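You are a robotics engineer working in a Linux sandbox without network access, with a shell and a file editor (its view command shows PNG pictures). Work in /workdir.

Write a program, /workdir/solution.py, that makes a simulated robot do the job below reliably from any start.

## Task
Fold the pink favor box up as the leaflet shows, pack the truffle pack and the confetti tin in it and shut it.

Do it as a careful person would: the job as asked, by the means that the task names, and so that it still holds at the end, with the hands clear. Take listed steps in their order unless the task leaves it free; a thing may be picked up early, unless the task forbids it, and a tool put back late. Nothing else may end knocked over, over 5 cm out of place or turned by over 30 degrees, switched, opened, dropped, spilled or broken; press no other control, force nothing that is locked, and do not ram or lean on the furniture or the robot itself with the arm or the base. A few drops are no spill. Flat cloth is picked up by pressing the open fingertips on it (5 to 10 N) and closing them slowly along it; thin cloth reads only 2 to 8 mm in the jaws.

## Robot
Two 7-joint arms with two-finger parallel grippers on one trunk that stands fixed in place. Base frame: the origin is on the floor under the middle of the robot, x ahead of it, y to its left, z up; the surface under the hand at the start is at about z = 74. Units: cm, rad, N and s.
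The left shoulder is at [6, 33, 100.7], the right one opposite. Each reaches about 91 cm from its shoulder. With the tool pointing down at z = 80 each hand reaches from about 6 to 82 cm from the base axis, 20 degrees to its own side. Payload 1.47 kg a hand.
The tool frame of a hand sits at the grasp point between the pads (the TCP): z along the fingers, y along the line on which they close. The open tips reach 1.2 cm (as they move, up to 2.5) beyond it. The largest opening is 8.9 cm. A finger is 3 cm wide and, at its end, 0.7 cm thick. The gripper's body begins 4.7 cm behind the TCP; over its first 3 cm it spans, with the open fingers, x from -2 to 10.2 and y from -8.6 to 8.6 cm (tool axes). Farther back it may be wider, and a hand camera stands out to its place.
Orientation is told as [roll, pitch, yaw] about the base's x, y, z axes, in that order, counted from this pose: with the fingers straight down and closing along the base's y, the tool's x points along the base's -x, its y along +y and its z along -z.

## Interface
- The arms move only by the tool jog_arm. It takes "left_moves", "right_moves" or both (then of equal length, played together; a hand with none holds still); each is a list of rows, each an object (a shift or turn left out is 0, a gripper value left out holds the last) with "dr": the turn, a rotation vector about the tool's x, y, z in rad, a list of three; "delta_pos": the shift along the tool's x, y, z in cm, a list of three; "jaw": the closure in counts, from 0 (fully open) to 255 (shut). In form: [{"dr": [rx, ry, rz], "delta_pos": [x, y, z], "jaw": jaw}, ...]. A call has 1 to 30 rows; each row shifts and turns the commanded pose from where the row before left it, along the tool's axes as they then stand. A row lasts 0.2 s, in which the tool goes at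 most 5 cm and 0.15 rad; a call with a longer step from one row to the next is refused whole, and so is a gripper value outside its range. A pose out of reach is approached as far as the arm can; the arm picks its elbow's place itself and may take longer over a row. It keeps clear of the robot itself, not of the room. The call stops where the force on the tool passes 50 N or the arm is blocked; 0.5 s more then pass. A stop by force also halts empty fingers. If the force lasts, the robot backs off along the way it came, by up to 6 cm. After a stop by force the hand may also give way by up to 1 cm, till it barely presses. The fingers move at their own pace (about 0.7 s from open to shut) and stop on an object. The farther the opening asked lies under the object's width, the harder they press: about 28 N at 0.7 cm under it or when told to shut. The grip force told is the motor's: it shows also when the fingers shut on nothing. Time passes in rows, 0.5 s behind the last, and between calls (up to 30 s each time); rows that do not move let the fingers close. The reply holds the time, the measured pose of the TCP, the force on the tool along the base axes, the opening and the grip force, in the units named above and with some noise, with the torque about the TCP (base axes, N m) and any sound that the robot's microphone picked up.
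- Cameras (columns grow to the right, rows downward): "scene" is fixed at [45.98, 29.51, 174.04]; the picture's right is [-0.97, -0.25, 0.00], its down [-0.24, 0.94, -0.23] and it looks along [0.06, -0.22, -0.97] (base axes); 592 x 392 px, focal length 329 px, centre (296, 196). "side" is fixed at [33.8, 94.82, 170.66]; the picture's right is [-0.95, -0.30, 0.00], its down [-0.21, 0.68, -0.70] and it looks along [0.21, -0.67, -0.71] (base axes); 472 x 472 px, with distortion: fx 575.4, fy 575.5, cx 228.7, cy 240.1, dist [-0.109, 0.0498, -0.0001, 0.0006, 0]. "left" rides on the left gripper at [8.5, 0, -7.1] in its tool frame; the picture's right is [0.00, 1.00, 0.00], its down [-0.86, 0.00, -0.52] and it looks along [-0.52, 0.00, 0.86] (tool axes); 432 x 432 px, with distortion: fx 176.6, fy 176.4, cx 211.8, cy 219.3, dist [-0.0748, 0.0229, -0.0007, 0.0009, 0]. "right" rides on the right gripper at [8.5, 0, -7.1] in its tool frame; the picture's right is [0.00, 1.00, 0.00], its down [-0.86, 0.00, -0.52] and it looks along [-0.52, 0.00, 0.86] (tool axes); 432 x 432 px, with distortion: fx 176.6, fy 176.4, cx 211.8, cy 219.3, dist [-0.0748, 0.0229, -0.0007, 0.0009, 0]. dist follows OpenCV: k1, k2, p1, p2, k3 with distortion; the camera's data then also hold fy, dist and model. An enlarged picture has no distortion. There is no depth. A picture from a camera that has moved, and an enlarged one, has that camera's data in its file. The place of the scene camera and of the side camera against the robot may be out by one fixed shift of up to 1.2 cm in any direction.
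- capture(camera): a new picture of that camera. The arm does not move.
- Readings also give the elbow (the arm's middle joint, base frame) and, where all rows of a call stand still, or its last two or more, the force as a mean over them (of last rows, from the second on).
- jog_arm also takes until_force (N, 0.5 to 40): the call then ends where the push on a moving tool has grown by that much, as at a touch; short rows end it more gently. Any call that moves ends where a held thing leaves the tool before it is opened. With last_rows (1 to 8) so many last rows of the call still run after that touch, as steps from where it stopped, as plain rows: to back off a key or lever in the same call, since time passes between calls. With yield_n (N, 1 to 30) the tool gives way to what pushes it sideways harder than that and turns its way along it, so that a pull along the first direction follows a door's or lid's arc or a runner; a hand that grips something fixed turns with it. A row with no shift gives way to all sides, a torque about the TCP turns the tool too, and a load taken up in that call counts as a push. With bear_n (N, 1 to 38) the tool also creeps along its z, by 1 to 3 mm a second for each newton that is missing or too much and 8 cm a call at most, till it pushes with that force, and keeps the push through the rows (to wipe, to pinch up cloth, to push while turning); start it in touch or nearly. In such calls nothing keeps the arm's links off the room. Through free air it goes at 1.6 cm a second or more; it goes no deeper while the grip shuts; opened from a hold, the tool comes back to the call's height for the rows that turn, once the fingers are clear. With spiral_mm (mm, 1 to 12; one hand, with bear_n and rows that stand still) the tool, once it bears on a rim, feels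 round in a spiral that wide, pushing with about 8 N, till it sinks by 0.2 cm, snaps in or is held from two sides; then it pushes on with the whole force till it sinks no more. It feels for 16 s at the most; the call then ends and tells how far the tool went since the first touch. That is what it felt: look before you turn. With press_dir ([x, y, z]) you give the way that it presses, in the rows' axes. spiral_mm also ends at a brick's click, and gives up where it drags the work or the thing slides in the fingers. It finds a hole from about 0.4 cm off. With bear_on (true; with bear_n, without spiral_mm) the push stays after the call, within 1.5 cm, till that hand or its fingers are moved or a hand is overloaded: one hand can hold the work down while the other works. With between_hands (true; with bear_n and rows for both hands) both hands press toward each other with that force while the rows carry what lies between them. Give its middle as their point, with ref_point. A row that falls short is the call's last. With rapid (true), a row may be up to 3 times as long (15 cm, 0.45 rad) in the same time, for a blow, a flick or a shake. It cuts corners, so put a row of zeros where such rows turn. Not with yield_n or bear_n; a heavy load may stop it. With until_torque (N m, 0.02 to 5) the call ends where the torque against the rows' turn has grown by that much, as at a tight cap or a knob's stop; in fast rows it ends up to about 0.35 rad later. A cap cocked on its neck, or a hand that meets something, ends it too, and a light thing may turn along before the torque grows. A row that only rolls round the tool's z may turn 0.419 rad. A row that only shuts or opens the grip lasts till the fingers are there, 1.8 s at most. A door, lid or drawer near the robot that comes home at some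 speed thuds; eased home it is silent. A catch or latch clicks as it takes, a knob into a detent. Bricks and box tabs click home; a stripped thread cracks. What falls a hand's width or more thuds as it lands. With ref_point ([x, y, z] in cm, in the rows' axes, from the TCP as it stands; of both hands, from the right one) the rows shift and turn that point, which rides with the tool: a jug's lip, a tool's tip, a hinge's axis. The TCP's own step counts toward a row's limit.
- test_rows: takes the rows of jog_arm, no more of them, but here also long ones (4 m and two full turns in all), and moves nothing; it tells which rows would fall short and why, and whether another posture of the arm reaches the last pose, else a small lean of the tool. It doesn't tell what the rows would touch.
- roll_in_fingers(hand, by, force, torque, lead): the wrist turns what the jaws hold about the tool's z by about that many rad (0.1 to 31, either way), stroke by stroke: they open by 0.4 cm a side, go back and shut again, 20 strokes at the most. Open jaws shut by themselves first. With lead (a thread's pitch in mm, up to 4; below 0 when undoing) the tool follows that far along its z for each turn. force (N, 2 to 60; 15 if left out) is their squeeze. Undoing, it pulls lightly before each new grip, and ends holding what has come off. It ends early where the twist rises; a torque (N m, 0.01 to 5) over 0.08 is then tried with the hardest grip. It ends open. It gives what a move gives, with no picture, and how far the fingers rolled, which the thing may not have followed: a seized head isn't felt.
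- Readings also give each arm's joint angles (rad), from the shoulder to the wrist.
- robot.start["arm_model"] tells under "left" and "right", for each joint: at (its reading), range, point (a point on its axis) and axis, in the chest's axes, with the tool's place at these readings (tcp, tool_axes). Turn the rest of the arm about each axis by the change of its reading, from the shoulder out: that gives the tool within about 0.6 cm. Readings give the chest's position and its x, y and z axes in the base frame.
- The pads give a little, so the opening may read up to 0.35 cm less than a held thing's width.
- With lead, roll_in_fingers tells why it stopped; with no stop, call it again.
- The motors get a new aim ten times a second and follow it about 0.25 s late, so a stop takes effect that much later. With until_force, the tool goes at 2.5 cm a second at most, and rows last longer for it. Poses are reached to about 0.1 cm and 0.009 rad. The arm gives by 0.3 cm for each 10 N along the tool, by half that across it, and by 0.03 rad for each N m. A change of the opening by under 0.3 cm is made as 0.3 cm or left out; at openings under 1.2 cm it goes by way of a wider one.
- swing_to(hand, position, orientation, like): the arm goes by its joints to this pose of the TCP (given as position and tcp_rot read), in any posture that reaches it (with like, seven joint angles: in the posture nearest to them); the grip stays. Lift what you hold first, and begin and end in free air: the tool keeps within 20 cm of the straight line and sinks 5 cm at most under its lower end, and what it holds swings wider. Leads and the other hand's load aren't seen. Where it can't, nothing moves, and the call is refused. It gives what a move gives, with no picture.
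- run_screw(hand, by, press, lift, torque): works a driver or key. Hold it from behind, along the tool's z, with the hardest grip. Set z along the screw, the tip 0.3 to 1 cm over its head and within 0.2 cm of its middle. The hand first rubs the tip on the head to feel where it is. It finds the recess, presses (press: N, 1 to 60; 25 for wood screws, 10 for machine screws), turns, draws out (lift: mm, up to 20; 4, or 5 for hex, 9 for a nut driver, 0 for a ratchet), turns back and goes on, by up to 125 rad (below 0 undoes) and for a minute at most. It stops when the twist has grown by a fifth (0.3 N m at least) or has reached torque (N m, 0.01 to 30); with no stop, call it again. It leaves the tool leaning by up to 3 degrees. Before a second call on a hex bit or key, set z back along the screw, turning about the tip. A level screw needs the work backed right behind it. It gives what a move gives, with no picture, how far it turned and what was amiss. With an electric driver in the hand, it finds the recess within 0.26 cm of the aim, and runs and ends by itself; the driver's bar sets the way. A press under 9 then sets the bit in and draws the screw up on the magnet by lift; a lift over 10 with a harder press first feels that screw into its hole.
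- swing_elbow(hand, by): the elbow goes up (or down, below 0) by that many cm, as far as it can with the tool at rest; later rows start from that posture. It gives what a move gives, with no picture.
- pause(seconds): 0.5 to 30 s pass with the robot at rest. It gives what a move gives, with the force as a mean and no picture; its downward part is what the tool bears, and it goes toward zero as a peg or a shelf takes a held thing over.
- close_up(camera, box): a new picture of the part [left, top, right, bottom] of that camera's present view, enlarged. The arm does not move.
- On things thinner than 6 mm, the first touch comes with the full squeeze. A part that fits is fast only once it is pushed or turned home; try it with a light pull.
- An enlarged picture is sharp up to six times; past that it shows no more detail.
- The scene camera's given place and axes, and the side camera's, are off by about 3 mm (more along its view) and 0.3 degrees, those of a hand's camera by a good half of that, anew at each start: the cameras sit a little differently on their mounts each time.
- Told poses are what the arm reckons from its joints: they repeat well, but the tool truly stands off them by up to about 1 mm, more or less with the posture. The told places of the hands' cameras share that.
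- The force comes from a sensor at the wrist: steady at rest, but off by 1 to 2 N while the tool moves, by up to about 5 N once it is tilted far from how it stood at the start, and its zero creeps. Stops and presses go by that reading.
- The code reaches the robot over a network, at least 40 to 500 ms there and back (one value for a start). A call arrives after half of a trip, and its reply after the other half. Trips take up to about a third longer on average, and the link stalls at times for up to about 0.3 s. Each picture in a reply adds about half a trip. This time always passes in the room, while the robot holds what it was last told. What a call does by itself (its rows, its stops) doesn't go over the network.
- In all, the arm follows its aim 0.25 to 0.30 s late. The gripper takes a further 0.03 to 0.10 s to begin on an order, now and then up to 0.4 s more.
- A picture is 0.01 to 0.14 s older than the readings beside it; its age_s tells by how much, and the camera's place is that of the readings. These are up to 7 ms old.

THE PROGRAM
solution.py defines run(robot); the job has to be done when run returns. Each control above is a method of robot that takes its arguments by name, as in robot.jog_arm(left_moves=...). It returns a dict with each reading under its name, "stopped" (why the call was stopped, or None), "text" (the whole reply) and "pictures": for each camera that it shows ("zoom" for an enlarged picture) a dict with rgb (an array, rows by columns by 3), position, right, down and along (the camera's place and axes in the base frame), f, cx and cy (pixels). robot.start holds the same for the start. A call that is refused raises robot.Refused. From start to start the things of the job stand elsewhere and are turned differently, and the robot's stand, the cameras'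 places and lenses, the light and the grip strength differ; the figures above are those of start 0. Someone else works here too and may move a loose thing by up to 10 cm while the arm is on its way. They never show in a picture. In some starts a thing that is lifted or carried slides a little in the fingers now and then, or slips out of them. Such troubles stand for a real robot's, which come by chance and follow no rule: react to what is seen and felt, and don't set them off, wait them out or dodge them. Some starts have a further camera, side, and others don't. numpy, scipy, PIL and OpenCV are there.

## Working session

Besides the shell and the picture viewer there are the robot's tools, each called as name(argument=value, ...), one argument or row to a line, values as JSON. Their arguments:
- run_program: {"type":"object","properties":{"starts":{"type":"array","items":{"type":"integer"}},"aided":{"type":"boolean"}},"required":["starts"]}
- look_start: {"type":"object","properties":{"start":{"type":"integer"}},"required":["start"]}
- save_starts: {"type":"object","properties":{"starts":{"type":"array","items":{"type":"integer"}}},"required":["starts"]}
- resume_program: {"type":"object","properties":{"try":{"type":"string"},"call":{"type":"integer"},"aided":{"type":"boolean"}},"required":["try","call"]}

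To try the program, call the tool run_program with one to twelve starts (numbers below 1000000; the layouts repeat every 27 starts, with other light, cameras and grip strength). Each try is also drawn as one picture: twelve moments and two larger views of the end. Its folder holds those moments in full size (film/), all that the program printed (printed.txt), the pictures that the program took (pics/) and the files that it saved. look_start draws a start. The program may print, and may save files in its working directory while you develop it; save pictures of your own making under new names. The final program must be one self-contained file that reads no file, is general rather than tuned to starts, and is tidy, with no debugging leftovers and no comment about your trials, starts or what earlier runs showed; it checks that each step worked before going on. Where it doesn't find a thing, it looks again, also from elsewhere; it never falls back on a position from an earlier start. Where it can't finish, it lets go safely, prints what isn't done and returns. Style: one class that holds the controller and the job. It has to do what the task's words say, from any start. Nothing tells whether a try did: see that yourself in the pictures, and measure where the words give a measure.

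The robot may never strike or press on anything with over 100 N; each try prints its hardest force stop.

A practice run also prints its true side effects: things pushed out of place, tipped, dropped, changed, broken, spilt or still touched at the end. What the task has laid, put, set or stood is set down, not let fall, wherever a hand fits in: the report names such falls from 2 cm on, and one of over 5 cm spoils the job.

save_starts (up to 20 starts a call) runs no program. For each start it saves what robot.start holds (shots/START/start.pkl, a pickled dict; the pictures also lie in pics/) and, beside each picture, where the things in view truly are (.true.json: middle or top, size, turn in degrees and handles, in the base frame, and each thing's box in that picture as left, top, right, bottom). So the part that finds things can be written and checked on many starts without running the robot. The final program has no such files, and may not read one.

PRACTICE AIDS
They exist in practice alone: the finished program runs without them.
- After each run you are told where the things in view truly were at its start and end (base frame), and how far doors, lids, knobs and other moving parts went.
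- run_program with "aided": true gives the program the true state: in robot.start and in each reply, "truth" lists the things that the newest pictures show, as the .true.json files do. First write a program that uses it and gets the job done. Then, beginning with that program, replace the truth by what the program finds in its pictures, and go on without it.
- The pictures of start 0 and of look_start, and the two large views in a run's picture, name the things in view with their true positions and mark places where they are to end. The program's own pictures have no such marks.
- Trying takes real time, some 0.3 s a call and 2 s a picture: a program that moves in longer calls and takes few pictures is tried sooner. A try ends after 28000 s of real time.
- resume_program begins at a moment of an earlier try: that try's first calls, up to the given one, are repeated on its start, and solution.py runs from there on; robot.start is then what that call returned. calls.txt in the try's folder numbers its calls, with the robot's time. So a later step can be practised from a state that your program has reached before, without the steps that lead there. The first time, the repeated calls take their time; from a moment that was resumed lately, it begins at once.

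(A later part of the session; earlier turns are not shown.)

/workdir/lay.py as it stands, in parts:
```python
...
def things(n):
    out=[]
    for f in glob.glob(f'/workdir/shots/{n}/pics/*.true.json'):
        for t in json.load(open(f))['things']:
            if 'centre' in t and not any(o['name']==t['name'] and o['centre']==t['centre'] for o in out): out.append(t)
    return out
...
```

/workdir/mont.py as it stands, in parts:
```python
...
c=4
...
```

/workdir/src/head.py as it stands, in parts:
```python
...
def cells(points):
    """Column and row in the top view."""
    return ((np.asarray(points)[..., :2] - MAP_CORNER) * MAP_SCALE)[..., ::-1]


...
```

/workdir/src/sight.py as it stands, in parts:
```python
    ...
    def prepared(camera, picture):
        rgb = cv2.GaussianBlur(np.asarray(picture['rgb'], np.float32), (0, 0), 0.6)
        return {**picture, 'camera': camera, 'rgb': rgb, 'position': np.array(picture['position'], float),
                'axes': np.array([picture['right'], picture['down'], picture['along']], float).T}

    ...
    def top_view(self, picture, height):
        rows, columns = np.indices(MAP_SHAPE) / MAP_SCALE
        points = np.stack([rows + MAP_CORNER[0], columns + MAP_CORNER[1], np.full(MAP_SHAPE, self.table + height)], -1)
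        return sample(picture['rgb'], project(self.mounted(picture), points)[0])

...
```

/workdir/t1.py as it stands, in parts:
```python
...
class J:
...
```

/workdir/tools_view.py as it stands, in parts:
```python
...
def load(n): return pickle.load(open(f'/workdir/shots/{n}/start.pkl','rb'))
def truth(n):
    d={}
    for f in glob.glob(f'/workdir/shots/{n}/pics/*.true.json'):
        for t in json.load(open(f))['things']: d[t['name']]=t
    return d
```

```bash
cd /workdir && cat core.py
```

```text
import re

import cv2
import numpy as np
from scipy.spatial.transform import Rotation as Rot

np.set_printoptions(suppress=True, precision=2, linewidth=160)
TOOL_DOWN = np.diag([-1.0, 1.0, -1.0])
UP = np.array([0.0, 0.0, 1.0])
OPEN = 8.9


def turn(axis, degrees):
    return Rot.from_euler(axis, degrees, degrees=True).as_matrix()


def unit(v):
    v = np.asarray(v, float)
    return v / np.linalg.norm(v)


def heading(azimuth):
    return turn('z', azimuth)[:, 0]


def stance(camera, toward=0.0, lean=0.0):
    """Fingers down, the camera at one azimuth, the body leant toward another."""
    upright = turn('z', camera) @ np.diag([1.0, -1.0, -1.0])
    return turn('z', toward) @ turn('y', lean) @ turn('z', -toward) @ upright


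def tip_reach(width):
    """How far the fingertips stand beyond the TCP at this opening."""
    return np.sqrt(5.5 ** 2 - (width / 2 - 1) ** 2) - 3.02


def project(picture, points):
    d = np.asarray(points, float) - picture['position']
    depth = d @ picture['along']
    x, y = d @ picture['right'] / depth, d @ picture['down'] / depth
    if picture.get('dist') is not None:
        k1, k2, p1, p2, k3 = picture['dist']
        r = x * x + y * y
        s = 1 + k1 * r + k2 * r * r + k3 * r ** 3
        x, y = x * s + 2 * p1 * x * y + p2 * (r + 2 * x * x), y * s + p1 * (r + 2 * y * y) + 2 * p2 * x * y
    return np.stack([picture['cx'] + picture['f'] * x, picture['cy'] + picture.get('fy', picture['f']) * y], -1)


class Trouble(Exception):
    pass


class Base:
    def __init__(self, robot):
        self.robot = robot
        self.reading = robot.start
        self.truth, self.views, self.shown = {}, {}, {}
        self.note(robot.start)
        self.aim = {hand: self.pose(hand) for hand in ('left', 'right')}
        self.width = {hand: self.reading[hand + '_gripper_width'] for hand in ('left', 'right')}
        self.table = 74.0
        self.touch = {}
        self.tilt = 0

    def note(self, reply):
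        if 'left_position' in reply:
            self.reading = reply
        for line in reply.get('text', '').split('\n'):
            if re.search('sound|click|heard|thud|crack|snap', line):
                print('      SOUND', line[:200])
        for name, picture in reply.get('pictures', {}).items():
            if name in ('scene', 'side'):
                self.views[name] = picture
        for thing in reply.get('truth') or []:
            self.truth[thing['name']] = thing
        return reply

    def pose(self, hand):
        rotation = Rot.from_euler('xyz', self.reading[hand + '_tcp_rot']).as_matrix() @ TOOL_DOWN
        return np.array(self.reading[hand + '_position'], float), rotation

    def set_frame(self, origin, yaw):
        """Box axes: X away from the robot, Y toward the lid; mirrored where the lid lies to the right."""
        self.origin = np.array([origin[0], origin[1], self.table])
        self.yaw = yaw
        self.mirror = 1.0 if np.cos(np.radians(yaw)) > 0 else -1.0
        self.axes = turn('z', yaw) @ np.diag([self.mirror, 1.0, 1.0])
        self.fore, self.aft = ('right', 'left') if self.mirror > 0 else ('left', 'right')

    def world(self, point):
        return self.origin + np.asarray(point, float) @ self.axes.T

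    def place(self, point, attitude, width=0.0, finger=None):
        """Waypoint with the fingertips' middle, or the pad tip of the finger on the side `finger`, at a box point."""
        offset = np.array([0.0, 0.0, tip_reach(width)])
        if finger is not None:
            offset[1] = np.sign(attitude[:, 1] @ finger) * width / 2
        rotation = self.axes @ attitude @ np.diag([1.0, self.mirror, 1.0])
        return self.world(np.asarray(point, float) - attitude @ offset), rotation, width

    def against(self, point, normal, attitude, gap=0.0):
        """Waypoint with the shut fingers touching a board at this point of its mid-plane, from the normal's side."""
        n = normal @ attitude
        corners = np.array([[1.6, 0.62, 0.0], [0.8, 1.3, -0.8]]) * [*-np.clip(5 * n[:2], -1, 1), 1]
        return self.place(point + (0.15 + gap) * normal - attitude @ corners[np.argmin(corners @ n)], attitude)

    def tip(self, hand, finger=None, aimed=False):
        """Box point of the fingertips' middle or of one pad tip."""
        position, rotation = self.aim[hand] if aimed else self.pose(hand)
        width = self.width[hand] if aimed else self.reading[hand + '_gripper_width']
        point = position + rotation[:, 2] * tip_reach(width)
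        if finger is not None:
            point = point + rotation[:, 1] * np.sign(rotation[:, 1] @ self.axes @ finger) * width / 2
        return (point - self.origin) @ self.axes

    def force(self, hand):
        return np.array(self.reading[hand + '_contact_force']) @ self.axes

    def move(self, paths, step=4.0, twist=0.14, carrying=False, **options):
        """Run each hand through its waypoints, together; tells whether a touch ended the move."""
        paths = {hand: path if isinstance(path, list) else [path] for hand, path in paths.items()}
        poses = {hand: [(*self.aim[hand], self.width[hand])] for hand in paths}
        for i in range(max(map(len, paths.values()))):
            legs = {}
            for hand, path in paths.items():
                (p0, r0, w0), (p1, r1, w1) = poses[hand][-1], path[min(i, len(path) - 1)]
                legs[hand] = p1 - p0, Rot.from_matrix(r0.T @ r1).as_rotvec(), w1 - w0
            count = int(np.ceil(max(max(np.linalg.norm(dp) / step, np.linalg.norm(dr) / twist, abs(dw) / step / 2, 0.5)
                                    for dp, dr, dw in legs.values()) - 1e-6))
            for hand, (dp, dr, dw) in legs.items():
                p, r, w = poses[hand][-1]
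                poses[hand] += [(p + t * dp, r @ Rot.from_rotvec(t * dr).as_matrix(), w + t * dw)
                                for t in np.arange(1, count + 1) / count]
        done, total = 0, len(next(iter(poses.values()))) - 1
        while done < total:
            last = min(done + 30, total)
            rows = {hand + '_moves': self.rows(hand, poses[hand][done + 1:last + 1]) for hand in poses}
            reply = self.note(self.robot.jog_arm(**rows, **options))
            stop = reply['stopped'] or ''
            done = done + int(re.search(r'row (\d+)', stop).group(1)) if stop else last
            former = dict(self.aim)
            for hand in poses:
                *self.aim[hand], self.width[hand] = poses[hand][done]
            if stop:
                self.resync(poses, done, 'on the row' in stop)
            if 'out of reach' in reply['text']:
                print(reply['text'][:400])
                raise Trouble('a place is out of reach')
            if 'as much as was asked' in stop:
                return True
            if 'left the tool' in stop and not carrying:
                print('      (resume)', stop)
                self.move({hand: poses[hand][done] if hand in poses else (*former[hand], self.width[hand])
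                           for hand in self.aim}, step, twist)
            elif stop:
                raise Trouble('the arm was ' + stop)
        return False

    def rows(self, hand, poses):
        rows, (p0, r0), w0 = [], self.aim[hand], self.width[hand]
        for p, r, w in poses:
            rows.append({'delta_pos': (r0.T @ (p - p0)).tolist(), 'dr': Rot.from_matrix(r0.T @ r).as_rotvec().tolist()})
            if abs(w - w0) > 1e-6:
                rows[-1]['jaw'] = int(np.clip(round(255 * (1 - w / OPEN)), 0, 255))
            p0, r0, w0 = p, r, w
        return rows

    def resync(self, poses, row, on_line):
        """After a stop the robot aims where it stands, or at the nearest point of the row that it was in."""
        for hand in self.aim:
            line = poses[hand][row][0] - poses[hand][row - 1][0] if hand in poses else np.zeros(3)
            if on_line and np.linalg.norm(line) > 1e-6:
                position, rotation = self.aim[hand]
                self.aim[hand] = position + unit(line) * (unit(line) @ (self.pose(hand)[0] - position)), rotation
            else:
                self.aim[hand] = self.pose(hand)

    def shifted(self, hand, by):
        position, rotation = self.aim[hand]
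        return position + self.axes @ np.asarray(by, float), rotation, self.width[hand]

    def steer(self, wishes, directions=np.eye(3), tolerance=1.2, tries=8, give=0.04):
        """Nudge the hands till the forces on them along these box directions are as wished."""
        for _ in range(tries):
            errors = {hand: np.asarray(wish) - directions @ self.force(hand) for hand, wish in wishes.items()}
            if max(np.abs(e).max() for e in errors.values()) < tolerance:
                return True
            self.move({hand: self.shifted(hand, -give * e @ directions) for hand, e in errors.items()}, step=0.4)
        return False

    # ---- development helpers
    def arm_fk(self, hand, q):
        m = self.model[hand]
        R = np.eye(3); t = np.zeros(3); P = []; A = []
        Q = Rot.from_rotvec(m['axis'] * (q - m['at'])[:, None]).as_matrix()
        for i in range(7):
            P.append(R @ m['point'][i] + t); A.append(R @ m['axis'][i])
            t = t + R @ (m['point'][i] - Q[i] @ m['point'][i]); R = R @ Q[i]
        return R @ m['tcp'] + t, R @ m['R'], np.array(P), np.array(A)

    def load_model(self, start):
        chest = np.array(start['chest position']); self.model = {}
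        for hand, m in start['arm_model'].items():
            if hand in ('left', 'right'):
                ax = np.array(m['axis'])
                self.model[hand] = dict(at=np.array(m['at']), range=np.array(m['range']), point=np.array(m['point']) + chest,
                                        axis=ax / np.linalg.norm(ax, axis=1)[:, None], tcp=np.array(m['tcp']) + chest,
                                        R=Rot.from_matrix(np.array(m['tool_axes']).T).as_matrix())

    def posture(self, hand, p, R, rest=np.array([0.3, 0.3, 0, 1.8, 0, 1.1, 0]), q=None):
        q = np.array(rest if q is None else q, float); lo, hi = self.model[hand]['range'].T
        for i in range(80):
            t, Q, P, A = self.arm_fk(hand, q)
            e = np.r_[(p - t) / 30, Rot.from_matrix(R @ Q.T).as_rotvec()]
            J = np.vstack([np.cross(A, t - P).T / 30, A.T])
            Ji = J.T @ np.linalg.inv(J @ J.T + 1e-4 * np.eye(6))
            d = Ji @ e
            if i < 70:
                d += (np.eye(7) - Ji @ J) @ ((rest - q) * np.array([.1, .1, .3, .1, .1, .1, 0]))
            if np.abs(d).max() < 1e-4 and np.linalg.norm(e) < 1e-3:
                break
            q = np.clip(q + d * min(1, 0.3 / np.abs(d).max()), lo, hi)
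        return q, np.linalg.norm(e)

    def swing(self, hand, waypoint):
        position, rotation, width = waypoint
        like, miss = self.posture(hand, position, rotation)
        self.note(self.robot.swing_to(hand=hand, position=position.tolist(), like=like.tolist(),
                                      orientation=Rot.from_matrix(rotation @ TOOL_DOWN.T).as_euler('xyz').tolist()))
        self.aim[hand] = position, rotation
        if abs(width - self.width[hand]) > 0.1:
            self.move({hand: waypoint}, step=5)

    def zoom(self, cam, point=(0, 5, 0), half=24):
        if cam in ('left', 'right'):
            return self.note(self.robot.capture(camera=cam))['pictures'][cam]
        if cam not in self.views:
            self.note(self.robot.capture(camera=cam))
        p = self.views[cam]; P = self.world(point); uv = project(p, P); H, W = p['rgb'].shape[:2]
        k = half * p['f'] / ((P - p['position']) @ p['along']); kx = k * W / H
        box = [int(max(0, uv[0] - kx)), int(max(0, uv[1] - k)), int(min(W, uv[0] + kx)), int(min(H, uv[1] + k))]
        return self.note(self.robot.close_up(camera=cam, box=box))['pictures']['zoom']

    def true_frame(self):
        b = self.truth['pink favor box']
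        self.set_frame(b['centre'], b['yaw'])

    def show(self, label, cam='side', point=(0, 5, 0), half=24):
        if cam:
            self.zoom(cam, point, half)
        b = self.truth['pink favor box']
        short = lambda n: ''.join(w[0] for w in n[15:].split()) + ('d' if n.endswith(' lid') else '')
        angles = ' '.join(f"{short(k)}={v['now']:.0f}" for k, v in sorted(self.truth.items()) if 'now' in v and abs(v['now'] - self.shown.get(k, 0)) > 0.9)
        self.shown.update({k: v['now'] for k, v in self.truth.items() if 'now' in v and abs(v['now'] - self.shown.get(k, 0)) > 0.9})
        print(f"{self.reading['time_s']:.0f}s {label}: {angles} | box {b['centre']} {b['yaw']} {b['tilt']}")

    def feel(self, label, hand, finger=None):
        print(f"   {label} {hand} tip {self.tip(hand, finger)} F {self.force(hand)} w {self.reading[hand + '_gripper_width']} g {self.reading[hand + '_grip_force']}")
```

```bash
cd /workdir && cat ops.py && cat dev.py | cut -c1-220 && cat e.py && cat mk.sh p.sh
```

```text
class Job(Base):
    def drag(self, centre, yaw):
        spots = {self.fore: (np.array([-2.0, -9.0, 0]), stance(-90, -90, 15)), self.aft: (np.array([-2.0, 17.0, 0]), stance(90, 90, 15))}
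        for hand, (spot, att) in spots.items():
            self.swing(hand, self.place(spot + 16 * UP, att, 4.0))
        self.move({h: self.place(s + 1.5 * UP, a, 4.0) for h, (s, a) in spots.items()})
        self.move({h: self.place(s + 0.15 * UP, a, 4.0) for h, (s, a) in spots.items()}, step=0.4)
        self.steer({h: (0, 0, 8) for h in spots})
        for h in spots: self.feel('drag', h)
        held = {h: (self.tip(h, aimed=True), a) for h, (s, a) in spots.items()}
        o0, y0 = self.origin[:2].copy(), self.yaw
        paths = {h: [] for h in spots}
        for t in np.linspace(0, 1, 7)[1:]:
            self.set_frame(o0 + t * (np.array(centre) - o0), y0 + t * (yaw - y0))
            for h, (s, a) in held.items():
                paths[h].append(self.place(s, a, 4.0))
        self.move(paths, step=1.0)
        for h in spots: self.feel('dragged', h)
        self.move({h: self.shifted(h, 0.7 * UP) for h in spots}, step=0.3)
        self.move({h: self.shifted(h, 12 * UP) for h in spots})

    def hold(self, hand, spot, toward, lean=50, force=25, height=0.0):
        att = stance(toward + 180, toward, lean)
        spot = np.array([*spot, height])
        self.swing(hand, self.place(spot + 14 * UP + 5 * heading(toward), att))
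        self.move({hand: self.place(spot + (1.4 + 1.6 * np.sin(np.radians(lean))) * UP, att)})
        free = self.force(hand)
        self.move({hand: self.place(spot - 0.5 * UP, att)}, step=0.25, until_force=3)
        self.touch[hand] = self.shifted(hand, 0.3 * UP)
        self.steer({hand: free + force * UP}, give=0.05)
        self.feel('hold %s' % free, hand)

    def unhold(self, hand):
        self.move({hand: self.touch.pop(hand, self.shifted(hand, 1.8 * UP))}, step=0.3)
        self.move({hand: self.shifted(hand, 0.6 * UP)}, step=0.3)
        self.move({hand: self.shifted(hand, 13 * UP)})

    def hook(self, hand, hinge, azimuth, length, camera, preload=8.0, angle=58, curl=0.0, width=OPEN, lean=2.5):
        """Carry a flat panel's edge up by friction on a pad; once it stays off the table, take it again from below."""
        out = heading(azimuth); att = stance(camera, azimuth, lean)
        at = lambda r, z: self.place(hinge + r * out + z * UP, att, width, out)
        raised = False
        for _ in range(6):
            self.move({hand: at(length + 0.8, 0.8)})
            free = self.force(hand)
            self.move({hand: [at(length + 0.8, -0.15), at(length - 0.15, -0.15)]}, step=0.25)
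            self.steer({hand: (preload * (0.6 if raised else 1.0) + free @ out, 2.5 + free[2])}, np.array([out, UP]), tolerance=1.0, give=0.035)
            aim = self.tip(hand, out, aimed=True) - hinge

            def arc(degrees):
                radius, a = aim @ out - curl * min(degrees / 26, 1.0), np.radians(degrees)
                return at(radius * np.cos(a), aim[2] * np.cos(a) + radius * np.sin(a))
            self.move({hand: arc(30 / length)}, step=0.12)
            self.move({hand: [arc(a) for a in np.linspace(30 / length, 26, 5)[1:]]}, step=0.6)
            held = (self.force(hand) - free) @ out > 1.5
            if held and raised:
                self.move({hand: [arc(a) for a in np.linspace(26, angle, 6)[1:]]}, step=0.8)
                return
            raised = raised or held
            self.move({hand: at(length + 0.8, length * 0.4)}, step=1.0)
        raise Trouble('an edge would not lift')

    def bend(self, hand, hinge, azimuth, length, camera, angle, press=0, dwell=10):
        """Push a raised panel on past upright, hold it there and let it spring back."""
        out = heading(azimuth); att = stance(camera, azimuth, 2.5)
        at = lambda r, z: self.place(hinge + r * out + z * UP, att, OPEN, out)
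        radius = length - 1.7
        polar = lambda a: at(radius * np.cos(a) + 0.15 * np.sin(a), 0.15 + radius * np.sin(a) - 0.15 * np.cos(a))
        arc = np.radians(np.linspace(85, angle, 6))
        self.move({hand: [polar(a) for a in arc]}, step=0.8)
        if press:
            normal = np.sin(np.radians(angle)) * out - np.cos(np.radians(angle)) * UP
            self.steer({hand: (press,)}, normal[None], tolerance=1.0, give=0.07)
        self.note(self.robot.pause(seconds=dwell))
        self.feel('over', hand, out)
        self.show('over')
        self.move({hand: [polar(a) for a in arc[::-1]] + [at(3.5, radius), at(3.5, 9)]}, step=1.5)

    def fold_ear(self, hand, side, end, angle=148, gap=1.0, radius=4.6, depth=2.8):
        """Take an ear loosely between the pads from above and turn it round its crease."""
        camera = -90 * end * side
        hinge = np.array([side * 8.9, end * 6.35, depth])

        def at(a, width=gap, lift=0.0, out=0.0):
            a *= side * end
            return self.place(hinge + radius * heading(90 * end + a) + (side * out, 0, lift), stance(camera + a), width)
        self.swing(hand, at(0, 4.5, 13, 1.0))
        self.move({hand: [at(0, 4.5, 5, 1.0), at(0, 4.5, 0, 1.0)]}, step=2)
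        self.move({hand: at(0)}, step=0.6)
        self.feel('ear grip', hand)
        self.move({hand: [at(a) for a in np.linspace(0, angle, 21)[1:]]})
        self.note(self.robot.pause(seconds=3))
        self.feel('ear T %s' % (self.reading[hand + '_ft_torque']), hand)
        self.show('ear')
        self.move({hand: [at(a) for a in np.linspace(angle, 80, 12)[1:]]})
        self.move({hand: at(80, 2.5)})
        self.move({hand: at(80, 2.5, 9)})

    @staticmethod
    def inner_wall(wall, top, inner, along):
        """A point on the inner wall, with the front wall at one angle and its two top creases sharing another."""
        ray = lambda a: np.array([0.0, -np.cos(np.radians(a)), np.sin(np.radians(a))])
        return np.array([0, -6.67, 0.15]) + 5.71 * ray(wall) + 0.68 * ray(wall + top) + along * ray(wall + top + inner)

    def raise_front(self, hand):
        out = heading(-90); hinge = np.array([0, -6.67, 0.0]); length = 11.78
        att = stance(0, -90, 2.5)
        at = lambda r, z: self.place(hinge + r * out + z * UP, att, OPEN, out)
        self.swing(hand, at(length + 0.7, 14))
        self.hook(hand, hinge, -90, length, 0, preload=8, angle=50, curl=0.7)
        self.move({hand: [at(5.0, 8.8), at(2.5, 9.3), at(0.8, 9.3)]}, step=0.8)
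        self.feel('up', hand, out); self.show('', hand)
        self.move({hand: [at(5.0, 9.0), at(10.5, 7), at(10.5, 15)]}, step=2)
        self.show('free', hand)

    def right_side(self, hand, side):
        out = heading(90 - 90 * side); att = stance(-90, 90 - 90 * side, 2.5)
        at = lambda x, z: self.place((side * x, -2.5, z), att, 4.0, out)
        self.move({hand: [at(10.6, 14), at(10.6, 4.6)]})
        self.move({hand: at(8.45, 4.6)}, step=0.4)
        self.note(self.robot.pause(seconds=4))
        self.feel('side', hand, out); self.show('', hand)
        self.move({hand: at(10.4, 4.6)}, step=0.5)
        self.move({hand: at(10.4, 14)})

    def roll_front(self, hand):
        inward = heading(90)

        def span(y, z, width, lean, finger=-inward):
            return self.place((0, y, z), stance(0, -90, lean), width, finger)

        def poke(pivot, radius, angle, lean):
            a, b = np.radians(angle), np.radians(lean)
            return span(pivot[0] - radius * np.cos(a) - 0.15 * np.sin(a) - 0.62 * np.cos(b),
                        pivot[1] + radius * np.sin(a) - 0.15 * np.cos(a) - 0.62 * np.sin(b), 0, lean)

        def report(label):
            self.feel(label, hand, inward); self.show('', hand)
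            if 'sound' in self.reading['text'] or 'click' in self.reading['text']: print(self.reading['text'][-300:])
        self.swing(hand, span(-21, 12, 0, 58))
        self.move({hand: span(-17, 3.2, 0, 58)})
        self.move({hand: [poke((-6.67, 0.15), 4.8, a, 58) for a in np.linspace(24, 87, 7)]}, step=0.8)
        report('wall')
        self.move({hand: poke((-6.6, 5.9), 4.0, 98, 40)}, step=0.6, twist=0.07)
        report('slid')
        for angles in (((115, 35), (135, 25)), ((150, 15), (163, 4))):
            self.move({hand: [poke((-6.5, 5.95), 4.1, *a) for a in angles]}, step=0.6, twist=0.07)
            report('over')
        self.move({hand: [span(-2.7, 7.1, 6.5, 3, inward), span(-2.7, 7.0, 6.5, 27, inward)]}, step=0.6, twist=0.07)
        report('open')
        self.move({hand: [span(*s) for s in ((-6.95, 4.5, 4.8, 27), (-6.95, 3.6, 4.2, 20), (-6.95, 3.3, 3.7, 12), (-6.9, 2.4, 2.9, 4), (-6.9, 0.95, 2.7, 0))]}, step=0.5, twist=0.07)
        report('roll')
        self.move({hand: self.place((0, -5.9, 1.05), stance(0), 0)}, step=0.6)
        report('pinch')
        for k in range(5):
            self.move({hand: self.shifted(hand, (0, -0.15, 0.12))}, step=0.15)
            report('pinch')
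            if self.reading[hand + '_gripper_width'] < 1.2: break
        self.move({hand: self.place((0, -6.3, 1.5), stance(0), 3)}, step=0.6)
        self.move({hand: self.place((0, -6.3, 12), stance(0), 3)}, step=2)
        self.show('free', hand)

    def raise_back(self):
        fore, aft = self.fore, self.aft
        hinge = np.array([0, 6.64, 0.15])

        def wall(tilt, width=0.0, lift=0.0):
            spin = turn('x', -tilt)
            return self.place(hinge + spin @ (np.array([0, -6.33, 2.2 + lift]) - hinge), spin @ stance(0), width)

        def chain(angle, side, radius=20.8, gap=0.0):
            a = np.radians(angle)
            along, normal = np.array([0, np.cos(a), np.sin(a)]), np.array([0, -np.sin(a), np.cos(a)])
            return self.place(hinge + radius * along + side * (0.7 + gap) * normal, stance(0, 90, 35 if side < 0 else 20))
        self.move({fore: [wall(0, 3, 10), wall(0, 3)]}, step=2)
        self.move({fore: wall(0)}, step=0.6)
        self.feel('wall', fore)
        for tilt in (20, 42, 20, 0):
            self.move({fore: [wall(tilt)]} if 0 else {fore: [wall(t) for t in np.linspace(self.tilt, tilt, 5)[1:]]}, step=1.0)
            self.tilt = tilt
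            self.feel('tilt T %s' % self.reading[fore + '_ft_torque'], fore); self.show('', 'side', (0, 12, 3))
        self.swing(aft, self.place((0, 34, 14), stance(0, 90, 35)))
        self.move({aft: [self.place((0, 32, 1.2), stance(0, 90, 35)), chain(5, -1)]}, step=2)
        self.move({aft: [chain(a, -1) for a in np.linspace(5, 94, 12)[1:]]}, step=1.5)
        self.feel('up', aft); self.show('', 'side', (0, 12, 3))
        self.move({aft: [chain(a, -1) for a in np.linspace(94, 40, 8)[1:]]}, step=2.5)
        self.show('rest', 'side', (0, 12, 3))
        self.move({aft: [chain(40, -1, 27), chain(68, 1, 27), chain(68, 1)]})
        self.move({aft: [chain(a, 1) for a in np.linspace(68, 0, 10)[1:]]}, step=1.5)
        self.feel('down', aft); self.show('', 'side', (0, 12, 3))

    def crease(self, hand, hinge, azimuth, length, camera, peak, dwell, width=4.0, lean=8, first=100):
        """Lift a flat panel by its edge, then lay it over with the shut fingertips and let it spring back."""
        out = heading(azimuth)
        at = lambda r, z: self.place(hinge + r * out + z * UP, stance(camera, azimuth, lean), width, out)
        shut = lambda r, z, tilt=0: self.place(hinge + r * out + z * UP, stance(camera, azimuth, tilt), 0.0, -out)
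        radius = length - 1.6
        clear = length * np.cos(np.radians(0.45 * first)) + 1.5

        def polar(degrees, back=0.15):
            a = np.radians(degrees)
            return radius * np.cos(a) + back * np.sin(a), 0.15 + radius * np.sin(a) - back * np.cos(a)

        def press(degrees):
            r, z = polar(degrees)
            tilt = np.interp(degrees, (70, 160), (0, 16))
            return shut(r + 0.62, z - 0.62 * np.sin(np.radians(tilt)), tilt)
        self.swing(hand, at(length + 0.8, 12))
        self.hook(hand, hinge, azimuth, length, camera, width=width, lean=lean)
        self.move({hand: [at(*polar(a)) for a in (80, first)]}, step=0.8)
        self.move({hand: [at(*polar(70)), at(clear, length), at(clear, length + 2), shut(clear, length + 2), shut(clear, 2.6)]}, step=1.5)
        self.move({hand: [press(a) for a in np.linspace(70, peak, 9)]}, step=0.8)
        self.note(self.robot.pause(seconds=dwell))
        self.feel('over', hand); self.show('over', hand)
        self.move({hand: [press(a) for a in np.linspace(peak, 70, 6)[1:]] + [shut(3.0, length), shut(3.0, 10)]}, step=1.5)
        self.show('free', hand)

    def tip_tray(self):
        fore = self.fore
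        hinge = np.array([0, 6.64, 0.15])

        def wall(tilt, width=0.0, lift=0.0):
            spin = turn('x', -tilt)
            return self.place(hinge + spin @ (np.array([0, -6.33, 2.2 + lift]) - hinge), spin @ stance(0), width)
        self.swing(fore, wall(0, 3, 14))
        self.move({fore: wall(0, 3)}, step=2)
        self.move({fore: wall(0)}, step=0.6)
        self.move({fore: [wall(t) for t in np.r_[np.linspace(0, 42, 8)[1:], np.linspace(42, 0, 8)]]}, step=1.0)
        self.move({fore: wall(0, 3)}, step=0.6)
        self.move({fore: wall(0, 3, 14)})

    def shut(self):
        fore, aft = self.fore, self.aft
        ray = lambda degrees: np.array([0, np.cos(np.radians(degrees)), np.sin(np.radians(degrees))])
        knee = lambda wall: np.array([0, 6.64, 0.15]) + 5.69 * ray(wall)

        def lid(wall, top, along=10.0, lean=35, sink=0.0):
            return self.against(knee(wall) + along * ray(wall + top), ray(wall + top - 90), stance(0, 90, lean), -sink)

        def flap(top, bend, along=3.4, off=0.0):
            return self.against(knee(90) + 12.32 * ray(90 + top) + along * ray(90 + top + bend), ray(top + bend), stance(0, -90, 45), off)

        def stop(gap, height=3.6):
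            return self.against(np.array([0, -6.67, height]), ray(180), stance(0, -90, 58), gap)

        def report(label):
            self.show(label + str(self.force(fore)) + str(self.force(aft)), fore)
        self.swing(fore, stop(4, 14))
        self.move({fore: stop(2)})
        self.move({fore: stop(0)}, step=0.5)
        self.swing(aft, self.place((0, 30, 14), stance(0, 90, 35)))
        self.move({aft: [self.place((0, 28, 1.2), stance(0, 90, 35)), lid(6, 0)]}, step=2)
        self.move({aft: [lid(a, 0) for a in np.linspace(6, 88, 10)[1:]]}, step=1.5)
        report('up')
        self.move({aft: [lid(90, 10), lid(90, 20, 8.5, 40), lid(90, 30, 6.5, 40), lid(90, 42, 5, 40), lid(90, 50, 5, 37), lid(90, 58, 5, 35)]}, step=0.8)
        report('lid')
        self.move({fore: stop(1)}, step=0.3)
        self.move({fore: [stop(6), stop(6, 13), flap(58, 55, off=1.0)]}, step=2)
        report('let go')
        self.move({fore: [flap(58, 75), flap(58, 95), flap(58, 114)]}, step=0.5)
        report('tuck')
        for top, bend, along in ((63, 114, 3.4), (68, 113, 3.4), (74, 112, 2.2)):
            self.move({fore: flap(top, bend, along), aft: lid(90, top, 5, 35, 0.1)}, step=0.3)
            report('tuck')
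        self.move({fore: self.shifted(fore, (0, -2.5, 1))}, step=0.5)
        self.move({fore: self.shifted(fore, (0, -6, 5))})
        for top in (84, 89, 93):
            self.move({aft: lid(90, top, 5, 30, 0.15)}, step=0.3)
            report('lid')
            self.move({aft: self.shifted(aft, (0, 0.5, 1.5))}, step=0.3)
            report('off')
            self.note(self.robot.pause(seconds=20))
            report('later')


MODEL = {'arm_model': {'left': {'at': [-0.4597, 0.132, -0.245, 1.6343, 0.034, 1.3811, 2.4333], 'range': [[-3.0543, 3.0543], [-2.0246, 2.0595], [-3.0543, 3.0543], [-0.0524, 3.159], [-3.0543, 3.0543], [-1.6581, 3.1067], [-

def begin(robot):
    j = Job(robot); j.load_model(robot.start if 'arm_model' in robot.start else MODEL)
    j.note(robot.capture(camera='side')); j.true_frame()
    for h in j.aim:
        f = j.force(h)[2]
        if f > 8: j.aim[h] = j.aim[h][0] - UP * f / 17, j.aim[h][1]
    return j


def run(robot):
    j = begin(robot)
    j.shut()
    j.show('end')
#!/bin/bash
cd /workdir; [ $# -eq 0 ] && set -- core.py ops.py dev.py e.py
cat "$@" > solution.py && python3 -c "import runpy; runpy.run_path('solution.py'); print('built')"
#!/bin/bash
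d=$(ls -d /workdir/runs/* | tail -1); cat $d/printed.txt
```

```bash
cd /workdir && cat t1.py lay.py tools_view.py sheet.py mont.py geo.py && ls shots/0 shots/0/pics && python3 - <<'E'
from lay import things
for n in range(27):
    t=things(n)
    if n==0:
        for k,v in t.items(): print(k,v)
E
```

```text
import sys,time
src=open('src/head.py').read()+'''
class J:
    def __init__(self):
        self.table=74.0; self.folds={n:0.0 for n in PANELS}; self.mounts={c:np.zeros(6) for c in ('left','right','scene','side')}
    def set_frame(self,pose): self.box=np.array(pose,float)
'''+open('src/sight.py').read()
exec(src)
from tools_view import *
np.set_printoptions(suppress=True,precision=2,linewidth=150)
if __name__=='__main__':
  for n in range(27):
    s=load(n); t=truth(n)['pink favor box']; j=J(); P={c:j.prepared(c,p) for c,p in s['pictures'].items()}
    t0=time.time(); sc=j.search(P['scene']); T=np.r_[t['centre'][:2],t['yaw']]
    d=lambda: np.r_[(j.box-T)[:2],((j.box-T)[2]+180)%360-180]
    a=d(); m,_=j.fit([P['scene']],reaches=(2,1.2,0.8,0.5)); b=d(); out=''
    for h in HANDS:
        j.set_frame(T+[0.5,-0.4,1]); m2,_=j.fit([P[h]]); out+=f' {h} {m2:.2f} {d()}'
    print(n,'%.2f'%sc,a,'%.2f'%m,b,out,'%.1fs'%(time.time()-t0))
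from tools_view import *
from geo import *
def things(n):
    out=[]
    for f in glob.glob(f'/workdir/shots/{n}/pics/*.true.json'):
        for t in json.load(open(f))['things']:
            if 'centre' in t and not any(o['name']==t['name'] and o['centre']==t['centre'] for o in out): out.append(t)
    return out
if __name__=='__main__':
  for n in range(27):
    s=load(n); p=s['pictures']['scene']; p={k:(np.array(v) if isinstance(v,(list,tuple)) else v) for k,v in p.items()}
    k=4
    im=rectify(p,(0,0,74),(0,-1,0),(1,0,0),(-58,62),(25,100),k).astype(float)
    r,g,b=im[...,0],im[...,1],im[...,2]
    tab=((g-r)/(g+1)>0.08)&(g<150)&(g>20)
    xs=100-np.arange(im.shape[0])/k; ys=58-np.arange(im.shape[1])/k
    row=tab[:,(ys<28)&(ys>-40)].mean(1); d=row[:-4]-row[4:]; d[xs[:-4]>55]=0; e=xs[np.argmax(d)+2]
    col=tab[(xs>e+2)&(xs<e+45)].mean(0); d=col[4:]-col[:-4]; d[ys[4:]<20]=0; l=ys[np.argmax(d)+2]
    T=things(n); gl=sorted([t['centre'][:2] for t in T if t['name']=='coupe glass'],key=lambda c:-c[1])
    bx=[t for t in T if t['name']=='pink favor box'][0]
    print(n,'edge %.1f left %.1f'%(e,l),'box',bx['centre'][:2],bx['yaw'],'glasses',gl[:4], 'cam',np.round(p['position']))
  print([t for t in things(20) if t['name'] in('coupe glass','truffle pack','confetti tin')][:4], set(t['name'] for n in range(27) for t in things(n) if 'favor' not in t['name']))
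import pickle, numpy as np, cv2, json, glob
from PIL import Image
def load(n): return pickle.load(open(f'/workdir/shots/{n}/start.pkl','rb'))
def truth(n):
    d={}
    for f in glob.glob(f'/workdir/shots/{n}/pics/*.true.json'):
        for t in json.load(open(f))['things']: d[t['name']]=t
    return d
import sys,glob,numpy as np,cv2
from PIL import Image
# usage: sheet.py run|last  first last  [cols] [height]
d=sorted(glob.glob('/workdir/runs/*'))[-1] if sys.argv[1]=='last' else glob.glob(f'/workdir/runs/{sys.argv[1]}*')[0]
fs=[f for f in sorted(glob.glob(d+'/pics/*.png')) if '/000_' not in f]
print(len(fs))
sel=eval('fs['+sys.argv[2]+']') if ':' in sys.argv[2] else [fs[int(i)] for i in sys.argv[2].split(',')]
cols=int(sys.argv[3]) if len(sys.argv)>3 else 3; H=int(sys.argv[4]) if len(sys.argv)>4 else 400
ims=[]
for f in sel:
    im=np.array(Image.open(f).convert('RGB')); h,w=im.shape[:2]
    if w>h*1.2 and len(sys.argv)<=5: im=im[:,(w-int(h*1.15))//2:(w+int(h*1.15))//2]; h,w=im.shape[:2]
    im=cv2.resize(im,(int(w*H/h),H),interpolation=cv2.INTER_AREA if H<h else cv2.INTER_CUBIC)
    im=(255*(im/255.)**0.85).astype(np.uint8)
    cv2.putText(im,str(fs.index(f)),(3,18),0,0.6,(255,255,0),2); ims.append(im)
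W=max(i.shape[1] for i in ims); ims=[np.pad(i,((0,0),(0,W-i.shape[1]),(0,0))) for i in ims]
while len(ims)%cols: ims.append(ims[0]*0)
Image.fromarray(np.vstack([np.hstack(ims[i:i+cols]) for i in range(0,len(ims),cols)])).save('/workdir/tmp/a.png')
import sys
from tools_view import *
from geo import *
ims=[]
for n in eval(sys.argv[1]):
    s=load(n); p=s['pictures']['scene']; p={k:(np.array(v) if isinstance(v,(list,tuple)) else v) for k,v in p.items()}
    k=2.6
    # image: right = -y, up = +x
    im=rectify(p,(0,0,74),(0,-1,0),(1,0,0),(-58,62),(25,100),k)
    im=(255*(im/255.)**0.7).astype(np.uint8)
    for y in (-40,-20,0,20,40): cv2.line(im,(int((58-y)*k),0),(int((58-y)*k),6),(255,255,0),1)
    for x in (40,60,80): cv2.line(im,(0,int((100-x)*k)),(6,int((100-x)*k)),(255,255,0),1)
    cv2.putText(im,str(n),(8,22),0,0.6,(255,255,0),2); ims.append(im)
c=4
while len(ims)%c: ims.append(ims[0]*0)
Image.fromarray(np.vstack([np.hstack(ims[i:i+c]) for i in range(0,len(ims),c)])).save('tmp/a.png')
import numpy as np, cv2, json
from PIL import Image
def loadpic(path):
    p=json.load(open(path.replace('.png','.json')))
    p={k:(np.array(v) if isinstance(v,list) else v) for k,v in p.items()}
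    p['rgb']=np.array(Image.open(path).convert('RGB')); return p
def project(p,P):
    d=np.asarray(P,float)-p['position']
    z=d@p['along']; x=d@p['right']/z; y=d@p['down']/z
    if 'dist' in p:
        k1,k2,p1,p2,k3=p['dist']; r=x*x+y*y; s=1+k1*r+k2*r*r+k3*r**3
        x,y=x*s+2*p1*x*y+p2*(r+2*x*x), y*s+p1*(r+2*y*y)+2*p2*x*y
    return np.stack([p['cx']+p['f']*x,p['cy']+p.get('fy',p['f'])*y],-1)
def rectify(p,o,ex,ey,xr,yr,s):
    xs=np.arange(xr[0],xr[1],1/s); ys=np.arange(yr[1],yr[0],-1/s)
    X,Y=np.meshgrid(xs,ys)
    P=np.asarray(o)+X[...,None]*np.asarray(ex)+Y[...,None]*np.asarray(ey)
    uv=project(p,P).astype(np.float32)-0.5
    return cv2.remap(p['rgb'],uv[...,0],uv[...,1],cv2.INTER_LINEAR)
def grid(im,xr,yr,s,step=1,col=(0,0,255)):
    im=im.copy(); o=im.copy()
    for x in np.arange(np.ceil(xr[0]),xr[1],step):
        c=int(round((x-xr[0])*s)); cv2.line(o,(c,0),(c,im.shape[0]),col,1)
    for y in np.arange(np.ceil(yr[0]),yr[1],step):
        c=int(round((yr[1]-y)*s)); cv2.line(o,(0,c),(im.shape[1],c),col,1)
    im=cv2.addWeighted(im,0.7,o,0.3,0)
    for x in np.arange(np.ceil(xr[0]),xr[1],step):
        c=int(round((x-xr[0])*s)); cv2.putText(im,f'{x:g}',(c+1,11),0,0.38,(255,255,0),1)
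    for y in np.arange(np.ceil(yr[0]),yr[1],step):
        c=int(round((yr[1]-y)*s)); cv2.putText(im,f'{y:g}',(1,c-1),0,0.38,(255,255,0),1)
    return im
shots/0:
pics
start.pkl

shots/0/pics:
000_left.json
000_left.png
000_left.true.json
000_right.json
000_right.png
000_right.true.json
000_scene.json
000_scene.png
000_scene.true.json
000_side.json
000_side.png
000_side.true.jsonTraceback (most recent call last):
  File "<stdin>", line 5, in <module>
AttributeError: 'list' object has no attribute 'items'
```

View /workdir/start0/pics/000_scene.png

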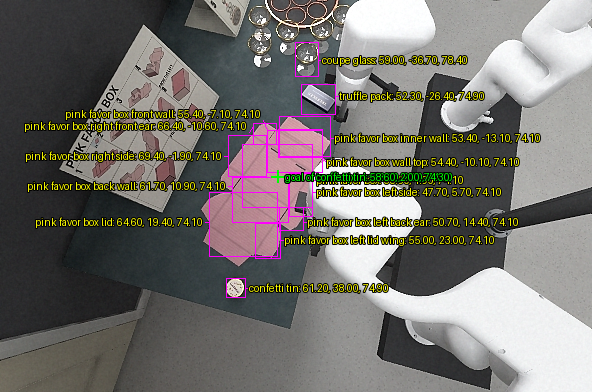

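```bash
cd /workdir && python3 - <<'E'
from lay import things
import numpy as np
for n in range(27):
    T=things(n); g=lambda s:[t for t in T if t['name']==s]
    b=g('pink favor box')[0]; tr=g('truffle pack'); ti=g('confetti tin')
    gl=sorted([t['centre'][:2] for t in g('coupe glass')],key=lambda c:-c[1])
    print(n,'box',b['centre'][:2],b['yaw'],'| tr',[(t['centre'][:2],t['yaw']) for t in tr],'| tin',[t['centre'][:2] for t in ti],'| gl',gl[:2])
print(set(t['name'] for n in range(27) for t in things(n) if 'favor' not in t['name']))
print([t for t in things(0) if t['name'] in ('truffle pack','confetti tin','pink favor box') or 'goal' in t['name']])
E
python3 mont.py "range(0,12)"
```

```text
0 box [58.6, 1.9] -19.0 | tr [([52.3, -26.4], -20.0)] | tin [[61.2, 38.0]] | gl [[59.0, -36.7]]
1 box [54.2, -0.4] 29.0 | tr [([54.2, -25.6], 27.0)] | tin [[70.8, 31.3]] | gl [[69.3, -36.2], [54.0, -36.7]]
2 box [64.1, -5.8] 23.0 | tr [([80.8, -35.0], -17.0)] | tin [[63.4, 27.2]] | gl [[74.3, -46.2], [59.1, -46.6]]
3 box [59.1, -5.1] -8.0 | tr [([59.4, -32.6], 9.0)] | tin [[74.6, 31.2]] | gl [[59.1, -41.6]]
4 box [61.8, -3.2] 34.0 | tr [([60.6, -29.9], 143.0)] | tin [[76.3, 23.5]] | gl [[64.1, -41.6], [71.9, -48.1]]
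5 box [60.8, 7.9] 15.0 | tr [([47.8, -25.4], -167.0)] | tin [[79.6, 30.7]] | gl [[69.3, -36.2], [54.0, -36.7]]
6 box [57.6, -2.4] 172.0 | tr [([76.7, -31.5], -16.0)] | tin [[57.3, 31.6]] | gl [[59.1, -46.6], [56.5, -56.5]]
7 box [52.1, -7.3] 10.0 | tr [([76.3, -34.2], 9.0)] | tin [[59.7, 28.1]] | gl [[54.1, -46.7], [51.5, -56.5]]
8 box [55.9, -7.0] 35.0 | tr [([48.6, -30.3], -29.0)] | tin [[68.6, 30.6]] | gl [[64.3, -41.2], [49.1, -41.7]]
9 box [52.3, -15.5] 27.0 | tr [([49.0, -42.7], -175.0)] | tin [[56.6, 19.2]] | gl [[54.1, -51.7]]
10 box [60.8, -2.4] -4.0 | tr [([57.4, -31.9], 21.0)] | tin [[56.8, 33.0]] | gl [[59.1, -41.6]]
11 box [51.9, -8.0] -22.0 | tr [([78.0, -32.1], -22.0)] | tin [[59.9, 27.5]] | gl [[54.1, -46.7], [61.9, -53.1]]
12 box [46.9, -0.3] 1.0 | tr [([52.1, -27.0], -3.0)] | tin [[44.4, 36.7]] | gl []
13 box [57.5, -6.1] 10.0 | tr [([61.3, -30.5], -75.0)] | tin [[71.0, 24.3]] | gl [[59.1, -41.6], [56.5, -51.5]]
14 box [59.9, -7.4] 19.0 | tr [([47.4, -28.2], -1.0)] | tin [[61.9, 32.8]] | gl [[69.3, -41.2], [54.1, -41.7]]
15 box [57.3, 6.5] 18.0 | tr [([44.0, -21.5], -18.0)] | tin [[40.2, 38.9]] | gl [[64.3, -36.2], [49.0, -36.7]]
16 box [61.7, -7.4] 6.0 | tr [([67.3, -36.0], 162.0)] | tin [[68.8, 27.8]] | gl [[59.1, -46.6]]
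17 box [64.0, -14.9] -3.0 | tr [([62.8, -39.7], 158.0)] | tin [[61.2, 20.1]] | gl [[64.1, -51.6]]
18 box [61.1, 3.3] -5.0 | tr [([63.4, -24.6], -28.0)] | tin [[48.7, 41.6]] | gl [[64.3, -36.2], [49.0, -36.7]]
19 box [65.4, -4.3] 4.0 | tr [([52.0, -24.8], 161.0)] | tin [[58.3, 32.8]] | gl [[59.0, -36.6], [56.5, -46.5]]
20 box [56.3, -4.6] 0.0 | tr [([54.7, -32.8], 177.0)] | tin [[70.2, 27.6]] | gl [[69.3, -41.2], [54.1, -41.7]]
21 box [59.7, -9.5] 4.0 | tr [([51.0, -34.3], -26.0)] | tin [[56.1, 27.1]] | gl [[54.1, -46.7]]
22 box [63.8, 8.9] 6.0 | tr [([66.3, -20.2], 18.0)] | tin [[75.8, 39.2]] | gl [[59.0, -31.7], [66.9, -38.1]]
23 box [56.4, -10.6] 2.0 | tr [([45.5, -37.2], -6.0)] | tin [[45.8, 27.1]] | gl [[54.1, -46.7]]
24 box [62.0, -5.1] 7.0 | tr [([70.7, -26.8], 14.0)] | tin [[53.6, 30.2]] | gl [[59.0, -36.6]]
25 box [50.4, -12.9] 21.0 | tr [([43.0, -36.3], 176.0)] | tin [[62.5, 26.3]] | gl [[49.1, -46.7]]
26 box [57.9, -6.7] 23.0 | tr [([48.8, -28.5], 174.0)] | tin [[52.4, 32.3]] | gl [[69.3, -41.2], [54.1, -41.7]]
{'confetti tin', 'truffle pack', 'coupe glass', 'drip tray'}
[{'name': 'pink favor box', 'centre': [58.6, 1.9, 74.1], 'size': [17.3, 13.3, 0.3], 'yaw': -19.0, 'tilt': 0, 'foot_top_z': [74.0, 74.3], 'box': [197, 207, 290, 271]}, {'name': 'truffle pack', 'centre': [52.3, -26.4, 74.9], 'size': [10.5, 5.0, 1.9], 'yaw': -20.0, 'tilt': 0, 'foot_top_z': [74.0, 75.9], 'box': [275, 156, 293, 176]}, {'name': 'confetti tin', 'centre': [61.2, 38.0, 74.9], 'size': [5.2, 5.2, 1.8], 'yaw': -32.0, 'tilt': 0, 'foot_top_z': [74.0, 75.8], 'box': [165, 342, 192, 369]}]
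```

View /workdir/tmp/a.png

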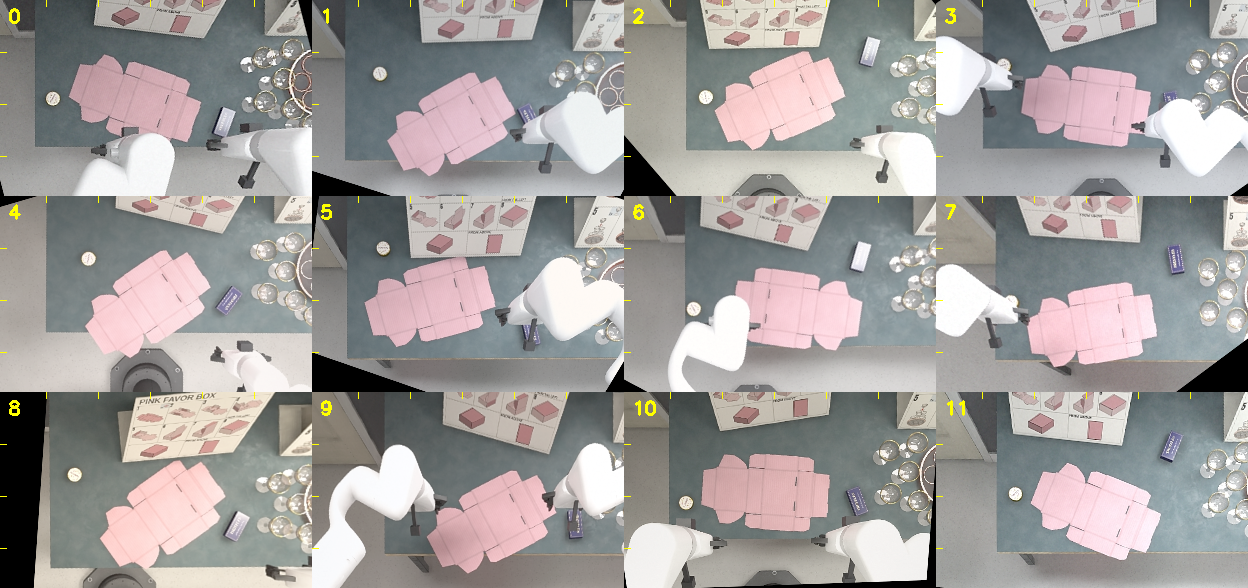

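```bash
cd /workdir && cat > t2.py <<'E'
from t1 import *
from lay import things
rows=[]
cams=[]
for n in range(27):
    s=load(n); j=J(); P={c:j.prepared(c,p) for c,p in s['pictures'].items()}; T=truth(n)
    cams.append(P['scene']['position'])
    if n%3: continue
    row=[]
    for name,cs in (('truffle pack',('scene','right')),('confetti tin',('scene','left'))):
        if name not in T: continue
        for c in cs:
            v=np.nan_to_num(j.top_view(P[c],1.8)); u=cells(T[name]['centre']).astype(int)
            v=np.pad(v,((60,60),(60,60),(0,0)))[u[1]+10:u[1]+110,u[0]+10:u[0]+110]
            row.append(cv2.resize(v,(150,150)))
    rows.append(np.vstack(row))
print(np.min(cams,0),np.max(cams,0))
print([ (np.round(load(n)['left_position']),np.round(load(n)['right_position'])) for n in range(0,27,4)])
Image.fromarray((255*(np.hstack(rows)/255)**0.8).astype(np.uint8)).save('tmp/a.png')
E
python3 t2.py
```

```text
[  5.07 -39.3  173.19] [ 72.73  37.9  214.31]
[(array([ 43.,  17., 104.]), array([ 44., -14.,  99.])), (array([45., 66., 98.]), array([ 47., -25.,  97.])), (array([ 46.,  65., 105.]), array([ 39., -25., 108.])), (array([48., 27., 99.]), array([ 44., -14., 104.])), (array([47., 65., 98.]), array([ 42., -19., 104.])), (array([ 46.,  66., 105.]), array([ 41., -22., 105.])), (array([ 44.,  14., 104.]), array([ 42., -19., 106.]))]
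```

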